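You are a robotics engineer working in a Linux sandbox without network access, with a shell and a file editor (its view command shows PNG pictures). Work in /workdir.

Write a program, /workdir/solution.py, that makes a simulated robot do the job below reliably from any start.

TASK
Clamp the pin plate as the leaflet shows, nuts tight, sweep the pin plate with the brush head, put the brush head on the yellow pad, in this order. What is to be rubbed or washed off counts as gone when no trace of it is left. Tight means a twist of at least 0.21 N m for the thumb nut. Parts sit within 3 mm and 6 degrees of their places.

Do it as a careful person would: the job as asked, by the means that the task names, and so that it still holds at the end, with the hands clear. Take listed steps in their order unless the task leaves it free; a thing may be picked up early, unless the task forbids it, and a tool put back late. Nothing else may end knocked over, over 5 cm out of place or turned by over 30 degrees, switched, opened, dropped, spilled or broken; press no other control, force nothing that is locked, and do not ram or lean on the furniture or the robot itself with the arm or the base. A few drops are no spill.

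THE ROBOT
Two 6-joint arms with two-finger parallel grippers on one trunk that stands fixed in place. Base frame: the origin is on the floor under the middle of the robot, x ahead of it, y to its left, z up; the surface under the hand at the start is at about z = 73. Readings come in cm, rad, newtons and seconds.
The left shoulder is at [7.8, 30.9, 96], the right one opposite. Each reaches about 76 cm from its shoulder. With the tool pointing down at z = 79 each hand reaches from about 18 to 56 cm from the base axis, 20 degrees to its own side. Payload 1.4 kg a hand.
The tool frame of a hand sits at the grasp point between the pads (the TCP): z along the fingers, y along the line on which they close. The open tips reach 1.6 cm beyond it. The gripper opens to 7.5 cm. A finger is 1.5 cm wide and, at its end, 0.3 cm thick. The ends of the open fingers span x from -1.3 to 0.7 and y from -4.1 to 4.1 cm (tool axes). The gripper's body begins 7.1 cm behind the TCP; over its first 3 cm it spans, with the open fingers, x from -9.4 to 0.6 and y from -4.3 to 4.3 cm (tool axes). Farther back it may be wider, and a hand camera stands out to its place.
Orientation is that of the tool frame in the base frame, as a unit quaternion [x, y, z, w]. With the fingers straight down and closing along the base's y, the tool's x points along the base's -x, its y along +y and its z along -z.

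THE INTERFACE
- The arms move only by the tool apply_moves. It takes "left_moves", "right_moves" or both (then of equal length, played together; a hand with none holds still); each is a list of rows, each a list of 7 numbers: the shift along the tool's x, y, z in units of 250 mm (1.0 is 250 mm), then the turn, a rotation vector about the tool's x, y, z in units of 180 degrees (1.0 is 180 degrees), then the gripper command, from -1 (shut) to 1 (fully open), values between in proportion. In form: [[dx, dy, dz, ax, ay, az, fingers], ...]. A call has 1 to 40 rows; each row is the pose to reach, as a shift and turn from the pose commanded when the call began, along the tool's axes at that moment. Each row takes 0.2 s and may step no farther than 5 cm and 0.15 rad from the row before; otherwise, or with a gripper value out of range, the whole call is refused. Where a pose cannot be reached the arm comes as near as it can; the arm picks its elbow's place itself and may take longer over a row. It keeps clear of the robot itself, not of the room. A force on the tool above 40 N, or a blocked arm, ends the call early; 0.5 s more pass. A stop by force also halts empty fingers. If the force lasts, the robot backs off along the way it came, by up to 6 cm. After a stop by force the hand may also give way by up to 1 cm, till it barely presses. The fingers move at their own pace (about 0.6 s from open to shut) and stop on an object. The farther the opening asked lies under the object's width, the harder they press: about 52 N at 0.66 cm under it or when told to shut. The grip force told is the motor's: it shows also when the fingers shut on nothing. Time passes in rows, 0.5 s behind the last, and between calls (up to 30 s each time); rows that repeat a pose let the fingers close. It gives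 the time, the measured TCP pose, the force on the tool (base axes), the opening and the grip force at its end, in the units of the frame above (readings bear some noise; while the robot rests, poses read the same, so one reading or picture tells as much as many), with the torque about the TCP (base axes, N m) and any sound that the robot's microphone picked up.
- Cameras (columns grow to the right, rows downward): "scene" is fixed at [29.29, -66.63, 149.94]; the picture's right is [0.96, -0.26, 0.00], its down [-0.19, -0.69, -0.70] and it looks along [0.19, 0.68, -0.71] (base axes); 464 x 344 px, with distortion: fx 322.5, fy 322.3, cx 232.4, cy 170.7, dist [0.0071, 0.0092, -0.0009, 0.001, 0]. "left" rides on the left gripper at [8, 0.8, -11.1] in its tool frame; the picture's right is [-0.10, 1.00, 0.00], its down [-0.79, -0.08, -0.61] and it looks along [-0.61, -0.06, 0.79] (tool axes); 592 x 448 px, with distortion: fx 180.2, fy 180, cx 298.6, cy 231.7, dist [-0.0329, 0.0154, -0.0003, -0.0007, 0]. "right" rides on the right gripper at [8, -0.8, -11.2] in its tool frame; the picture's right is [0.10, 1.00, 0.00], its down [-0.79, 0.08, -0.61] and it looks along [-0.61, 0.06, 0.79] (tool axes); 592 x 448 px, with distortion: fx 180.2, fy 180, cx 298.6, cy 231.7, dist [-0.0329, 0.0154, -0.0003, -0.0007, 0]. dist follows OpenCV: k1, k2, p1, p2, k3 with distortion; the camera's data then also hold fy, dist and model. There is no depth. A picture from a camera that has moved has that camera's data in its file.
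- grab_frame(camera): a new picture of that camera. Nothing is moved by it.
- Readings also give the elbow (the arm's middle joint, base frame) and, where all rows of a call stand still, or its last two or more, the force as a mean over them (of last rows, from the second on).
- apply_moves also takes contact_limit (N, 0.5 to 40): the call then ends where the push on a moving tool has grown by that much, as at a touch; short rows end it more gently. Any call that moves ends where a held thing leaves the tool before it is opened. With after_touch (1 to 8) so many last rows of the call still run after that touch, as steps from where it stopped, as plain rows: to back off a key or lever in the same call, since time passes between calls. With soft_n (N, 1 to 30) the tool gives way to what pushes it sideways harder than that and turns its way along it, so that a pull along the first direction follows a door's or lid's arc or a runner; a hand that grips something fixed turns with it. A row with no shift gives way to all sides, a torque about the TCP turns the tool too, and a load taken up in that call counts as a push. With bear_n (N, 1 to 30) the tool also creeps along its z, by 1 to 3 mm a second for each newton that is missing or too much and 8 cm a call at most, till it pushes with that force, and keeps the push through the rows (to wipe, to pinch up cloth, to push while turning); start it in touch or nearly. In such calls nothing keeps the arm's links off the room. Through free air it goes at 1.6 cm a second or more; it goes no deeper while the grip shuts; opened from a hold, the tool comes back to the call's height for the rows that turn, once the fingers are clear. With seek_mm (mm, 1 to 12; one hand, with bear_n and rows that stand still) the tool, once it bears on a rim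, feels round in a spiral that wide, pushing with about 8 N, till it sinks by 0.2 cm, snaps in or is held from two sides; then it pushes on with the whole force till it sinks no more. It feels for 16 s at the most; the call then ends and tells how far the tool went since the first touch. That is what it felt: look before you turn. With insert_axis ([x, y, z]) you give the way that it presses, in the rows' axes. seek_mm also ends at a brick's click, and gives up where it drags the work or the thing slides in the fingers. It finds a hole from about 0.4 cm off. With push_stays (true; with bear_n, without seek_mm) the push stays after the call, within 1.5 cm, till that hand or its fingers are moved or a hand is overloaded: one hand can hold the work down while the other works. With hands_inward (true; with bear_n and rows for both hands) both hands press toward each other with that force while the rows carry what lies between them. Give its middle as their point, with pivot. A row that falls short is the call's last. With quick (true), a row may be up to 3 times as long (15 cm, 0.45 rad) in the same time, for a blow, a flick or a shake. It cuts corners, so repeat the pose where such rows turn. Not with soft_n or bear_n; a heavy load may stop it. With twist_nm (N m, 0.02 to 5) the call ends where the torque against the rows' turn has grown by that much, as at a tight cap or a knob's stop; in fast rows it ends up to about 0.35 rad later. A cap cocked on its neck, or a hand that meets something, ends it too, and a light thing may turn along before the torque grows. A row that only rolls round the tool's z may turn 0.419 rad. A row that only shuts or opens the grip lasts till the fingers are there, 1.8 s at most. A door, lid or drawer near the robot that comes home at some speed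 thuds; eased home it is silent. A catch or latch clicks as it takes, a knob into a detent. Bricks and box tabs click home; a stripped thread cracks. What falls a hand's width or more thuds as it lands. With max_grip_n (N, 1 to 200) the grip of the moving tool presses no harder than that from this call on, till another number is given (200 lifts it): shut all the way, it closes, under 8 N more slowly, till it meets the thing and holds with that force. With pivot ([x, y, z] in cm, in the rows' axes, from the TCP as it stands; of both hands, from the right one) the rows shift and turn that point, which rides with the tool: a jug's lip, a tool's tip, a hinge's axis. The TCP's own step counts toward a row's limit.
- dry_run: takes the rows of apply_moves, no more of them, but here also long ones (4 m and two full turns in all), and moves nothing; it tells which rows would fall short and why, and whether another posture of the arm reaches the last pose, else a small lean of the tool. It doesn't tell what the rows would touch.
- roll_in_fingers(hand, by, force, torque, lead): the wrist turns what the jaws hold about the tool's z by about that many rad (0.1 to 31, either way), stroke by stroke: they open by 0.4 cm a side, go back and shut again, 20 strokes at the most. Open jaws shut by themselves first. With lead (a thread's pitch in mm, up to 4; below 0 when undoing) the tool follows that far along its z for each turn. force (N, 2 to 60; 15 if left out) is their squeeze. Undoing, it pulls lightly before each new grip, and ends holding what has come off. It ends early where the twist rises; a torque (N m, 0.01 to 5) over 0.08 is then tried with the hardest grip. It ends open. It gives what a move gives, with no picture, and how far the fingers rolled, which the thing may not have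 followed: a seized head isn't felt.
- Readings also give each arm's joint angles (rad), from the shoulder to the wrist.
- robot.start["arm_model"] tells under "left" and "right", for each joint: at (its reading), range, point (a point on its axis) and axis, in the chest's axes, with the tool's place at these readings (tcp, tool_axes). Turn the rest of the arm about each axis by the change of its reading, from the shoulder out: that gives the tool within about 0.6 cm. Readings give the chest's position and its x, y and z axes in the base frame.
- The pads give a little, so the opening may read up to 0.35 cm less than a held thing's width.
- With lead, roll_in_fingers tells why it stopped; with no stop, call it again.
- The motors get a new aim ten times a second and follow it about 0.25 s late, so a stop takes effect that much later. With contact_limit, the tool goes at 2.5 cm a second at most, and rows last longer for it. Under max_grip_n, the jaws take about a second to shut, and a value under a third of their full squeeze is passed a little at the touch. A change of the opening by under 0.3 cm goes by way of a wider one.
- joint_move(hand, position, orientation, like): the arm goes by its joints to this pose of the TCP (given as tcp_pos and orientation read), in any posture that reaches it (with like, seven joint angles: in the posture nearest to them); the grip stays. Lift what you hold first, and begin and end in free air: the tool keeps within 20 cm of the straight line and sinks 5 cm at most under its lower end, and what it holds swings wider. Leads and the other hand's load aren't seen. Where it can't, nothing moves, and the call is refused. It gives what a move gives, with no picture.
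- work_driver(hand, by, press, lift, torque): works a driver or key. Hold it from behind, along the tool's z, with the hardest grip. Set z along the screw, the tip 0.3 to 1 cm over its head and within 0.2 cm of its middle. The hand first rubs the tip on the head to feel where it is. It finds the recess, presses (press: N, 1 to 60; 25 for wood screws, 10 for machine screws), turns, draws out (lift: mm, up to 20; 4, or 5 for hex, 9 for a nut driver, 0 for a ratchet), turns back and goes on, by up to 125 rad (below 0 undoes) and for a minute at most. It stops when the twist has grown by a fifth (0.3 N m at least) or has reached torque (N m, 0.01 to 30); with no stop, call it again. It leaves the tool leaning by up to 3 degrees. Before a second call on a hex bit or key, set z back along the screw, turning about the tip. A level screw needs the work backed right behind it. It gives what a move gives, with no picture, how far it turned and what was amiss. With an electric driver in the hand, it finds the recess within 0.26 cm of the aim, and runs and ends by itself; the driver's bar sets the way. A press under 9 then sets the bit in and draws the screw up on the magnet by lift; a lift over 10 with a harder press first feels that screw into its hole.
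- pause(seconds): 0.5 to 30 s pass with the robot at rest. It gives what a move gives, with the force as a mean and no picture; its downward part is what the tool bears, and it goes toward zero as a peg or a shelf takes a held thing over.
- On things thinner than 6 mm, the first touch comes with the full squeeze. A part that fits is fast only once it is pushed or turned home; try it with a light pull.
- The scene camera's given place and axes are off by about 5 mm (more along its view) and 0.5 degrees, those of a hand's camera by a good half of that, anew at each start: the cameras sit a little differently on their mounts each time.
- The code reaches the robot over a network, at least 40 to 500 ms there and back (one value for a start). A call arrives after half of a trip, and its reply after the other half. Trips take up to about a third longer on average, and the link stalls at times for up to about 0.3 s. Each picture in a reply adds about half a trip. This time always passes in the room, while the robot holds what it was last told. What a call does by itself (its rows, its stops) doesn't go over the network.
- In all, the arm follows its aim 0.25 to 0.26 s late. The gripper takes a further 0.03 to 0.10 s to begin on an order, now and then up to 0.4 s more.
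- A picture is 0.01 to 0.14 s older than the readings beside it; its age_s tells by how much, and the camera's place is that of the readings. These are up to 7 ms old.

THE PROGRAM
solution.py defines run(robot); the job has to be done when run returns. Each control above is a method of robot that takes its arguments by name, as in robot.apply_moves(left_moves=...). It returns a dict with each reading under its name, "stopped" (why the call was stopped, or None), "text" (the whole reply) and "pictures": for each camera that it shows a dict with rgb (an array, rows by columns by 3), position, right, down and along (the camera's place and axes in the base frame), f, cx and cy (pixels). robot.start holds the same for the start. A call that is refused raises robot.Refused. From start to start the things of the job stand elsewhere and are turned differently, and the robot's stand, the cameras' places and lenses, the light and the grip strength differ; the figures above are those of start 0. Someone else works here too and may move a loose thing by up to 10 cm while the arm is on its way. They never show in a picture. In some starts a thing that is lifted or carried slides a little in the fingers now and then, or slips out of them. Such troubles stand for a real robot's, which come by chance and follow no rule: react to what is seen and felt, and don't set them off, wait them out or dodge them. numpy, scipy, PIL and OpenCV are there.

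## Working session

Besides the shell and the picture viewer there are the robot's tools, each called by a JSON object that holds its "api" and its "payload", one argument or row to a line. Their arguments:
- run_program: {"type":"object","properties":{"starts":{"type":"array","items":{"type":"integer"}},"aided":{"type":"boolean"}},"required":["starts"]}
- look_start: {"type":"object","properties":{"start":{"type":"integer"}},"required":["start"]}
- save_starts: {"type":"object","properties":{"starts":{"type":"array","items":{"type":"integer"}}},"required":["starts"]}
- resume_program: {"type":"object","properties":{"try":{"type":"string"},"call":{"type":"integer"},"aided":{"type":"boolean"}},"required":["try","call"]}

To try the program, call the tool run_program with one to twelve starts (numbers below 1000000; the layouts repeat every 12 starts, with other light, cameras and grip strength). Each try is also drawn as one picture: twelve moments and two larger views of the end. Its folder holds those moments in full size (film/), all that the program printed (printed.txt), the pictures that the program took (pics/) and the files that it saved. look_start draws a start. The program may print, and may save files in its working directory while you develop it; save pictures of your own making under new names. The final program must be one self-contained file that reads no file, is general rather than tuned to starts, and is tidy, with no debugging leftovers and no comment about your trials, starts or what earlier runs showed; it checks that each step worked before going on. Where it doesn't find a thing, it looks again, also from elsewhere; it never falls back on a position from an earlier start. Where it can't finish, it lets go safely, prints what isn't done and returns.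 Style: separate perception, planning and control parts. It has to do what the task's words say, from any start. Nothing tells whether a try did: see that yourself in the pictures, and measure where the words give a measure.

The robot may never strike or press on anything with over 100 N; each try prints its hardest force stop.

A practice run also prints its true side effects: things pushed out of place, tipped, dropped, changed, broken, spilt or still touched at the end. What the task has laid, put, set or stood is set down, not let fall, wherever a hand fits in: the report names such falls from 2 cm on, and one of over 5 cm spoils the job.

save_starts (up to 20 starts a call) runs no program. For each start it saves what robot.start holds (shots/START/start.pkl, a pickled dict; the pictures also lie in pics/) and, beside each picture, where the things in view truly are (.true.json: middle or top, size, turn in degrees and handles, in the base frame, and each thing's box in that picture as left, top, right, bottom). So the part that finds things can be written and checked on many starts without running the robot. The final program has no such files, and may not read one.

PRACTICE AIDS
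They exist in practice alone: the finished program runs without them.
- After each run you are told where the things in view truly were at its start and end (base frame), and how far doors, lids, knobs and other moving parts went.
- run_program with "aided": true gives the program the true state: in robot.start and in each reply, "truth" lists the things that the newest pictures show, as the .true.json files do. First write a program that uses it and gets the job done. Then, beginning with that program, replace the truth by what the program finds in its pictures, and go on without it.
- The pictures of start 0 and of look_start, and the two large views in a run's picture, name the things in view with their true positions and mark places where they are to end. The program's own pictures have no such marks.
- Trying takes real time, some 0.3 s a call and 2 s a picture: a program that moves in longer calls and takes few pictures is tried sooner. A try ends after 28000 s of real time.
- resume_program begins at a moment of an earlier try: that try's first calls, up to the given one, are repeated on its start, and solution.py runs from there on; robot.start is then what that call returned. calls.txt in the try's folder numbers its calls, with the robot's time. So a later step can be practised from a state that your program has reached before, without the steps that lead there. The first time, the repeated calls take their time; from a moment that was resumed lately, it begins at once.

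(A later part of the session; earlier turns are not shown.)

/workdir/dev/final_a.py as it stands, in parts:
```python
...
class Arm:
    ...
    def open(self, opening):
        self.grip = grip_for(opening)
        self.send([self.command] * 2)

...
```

View /workdir/pics/a.png

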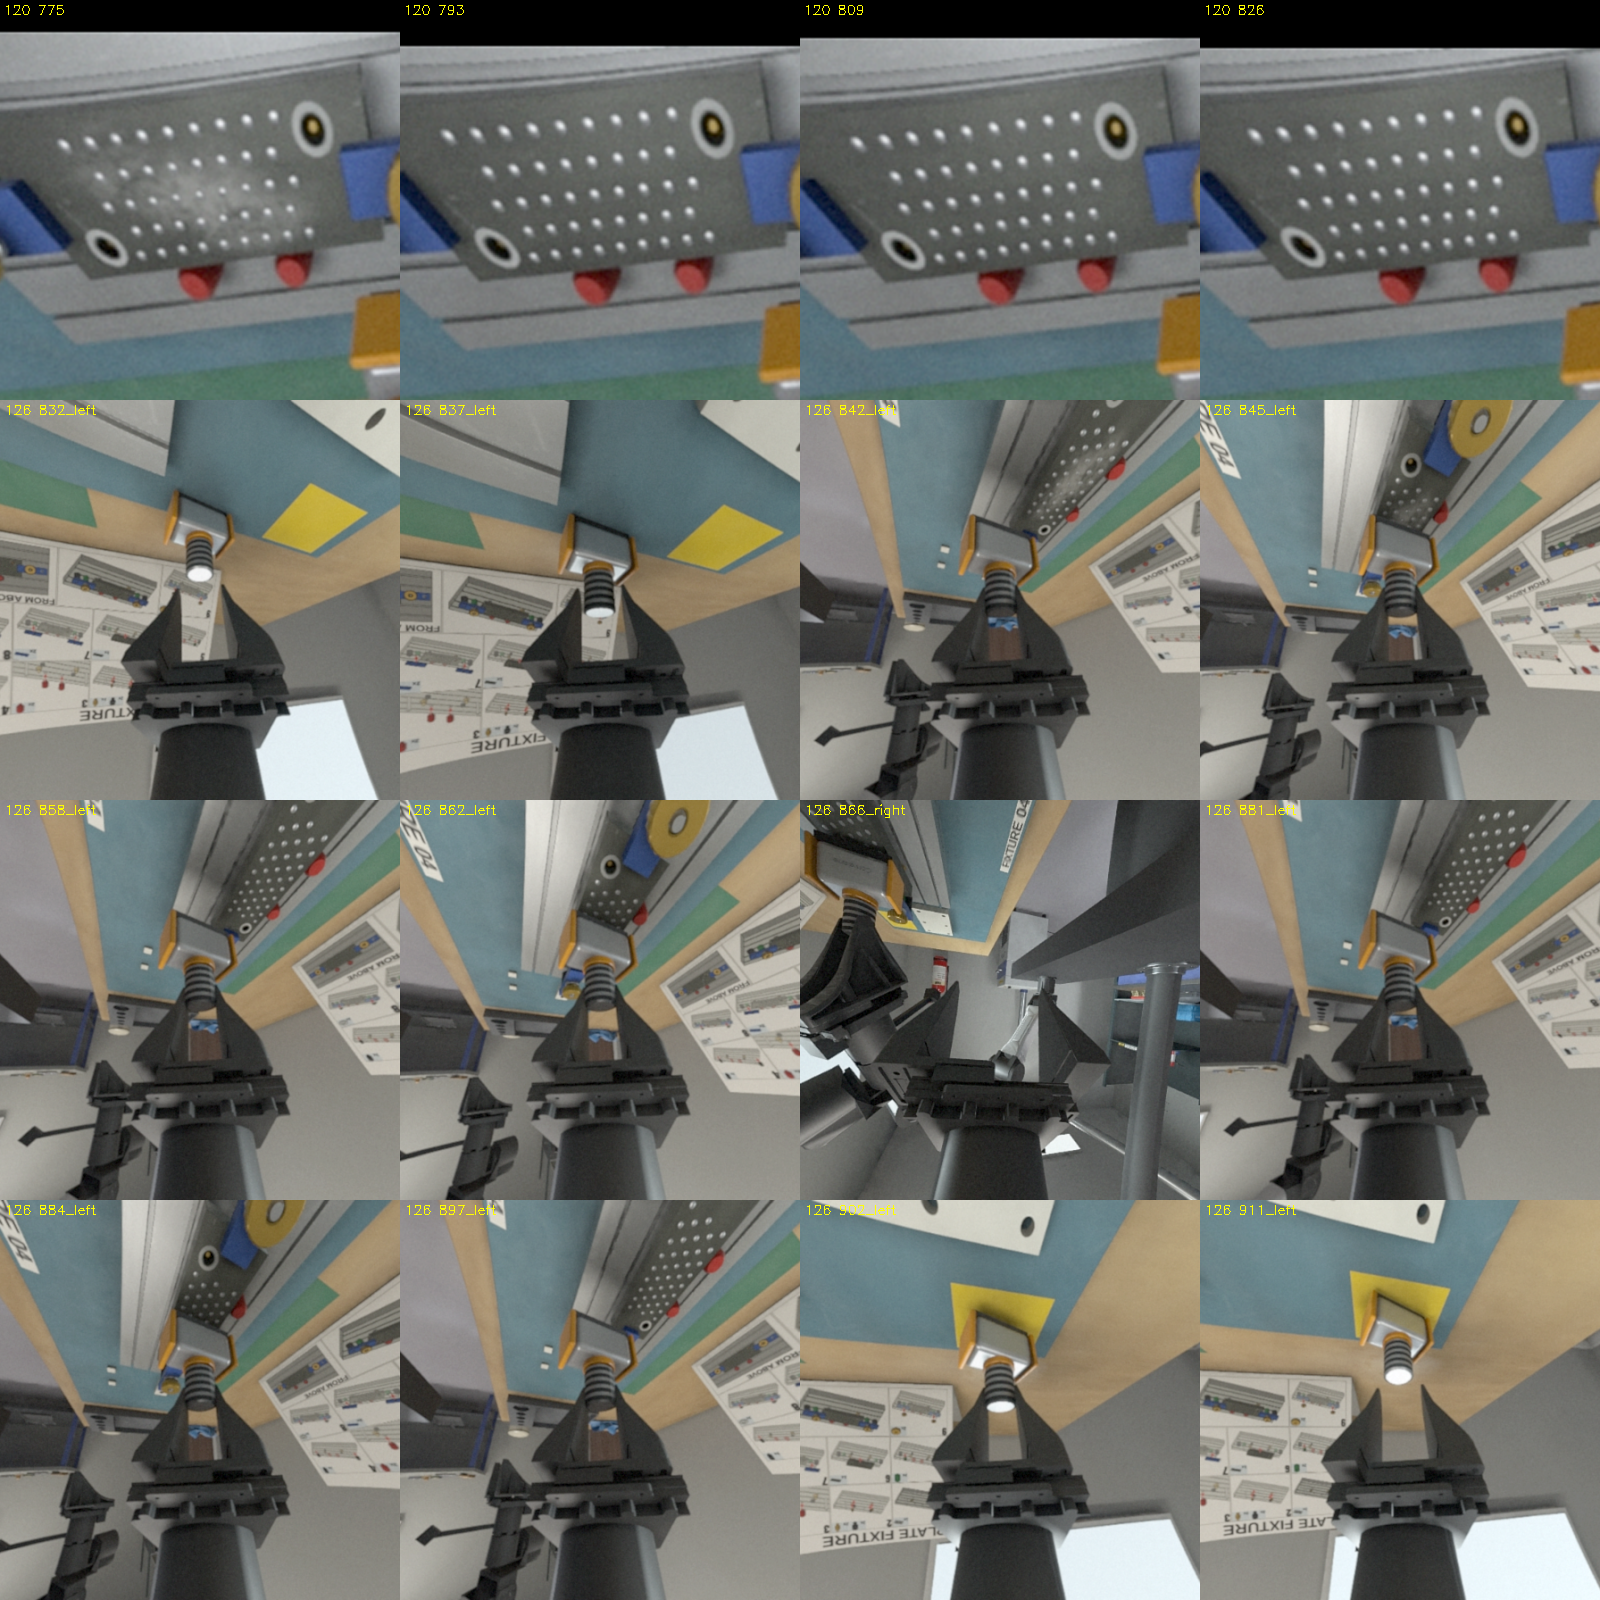

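```bash
cd /workdir && cmp solution.py dev/final_a.py && cmp solution.py runs/038_*/solution.py && echo identical && python3 -c "import ast;ast.parse(open('solution.py').read());print('parses')" && wc -l solution.py && grep -nE "open\(|pickle|imwrite|imread|truth|np\.load|np\.save" solution.py | head
```

```text
cmp: invalid --ignore-initial value ‘runs/038_start121/solution.py’
cmp: Try 'cmp --help' for more information.
```

```bash
cd /workdir && for f in runs/038_*/solution.py; do cmp -s solution.py "$f" && echo "same $f" || echo "DIFFERENT $f"; done; python3 -c "import ast;ast.parse(open('solution.py').read());print('parses')"; wc -l solution.py; grep -nE "\bopen\(|pickle|imwrite|imread|truth|np\.load|np\.save" solution.py | head
```

```text
same runs/038_start120/solution.py
same runs/038_start121/solution.py
same runs/038_start122/solution.py
same runs/038_start123/solution.py
same runs/038_start125/solution.py
same runs/038_start126/solution.py
same runs/038_start127/solution.py
same runs/038_start128/solution.py
same runs/038_start130/solution.py
same runs/038_start131/solution.py
parses
2878 solution.py
2330:    def open(self, opening):
2517:            arm.open(opening)
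2631:        arm.open(arm.opening + 0.1 + JAW_PLAY)
2727:        arm.open(NUT_OPENING)
```

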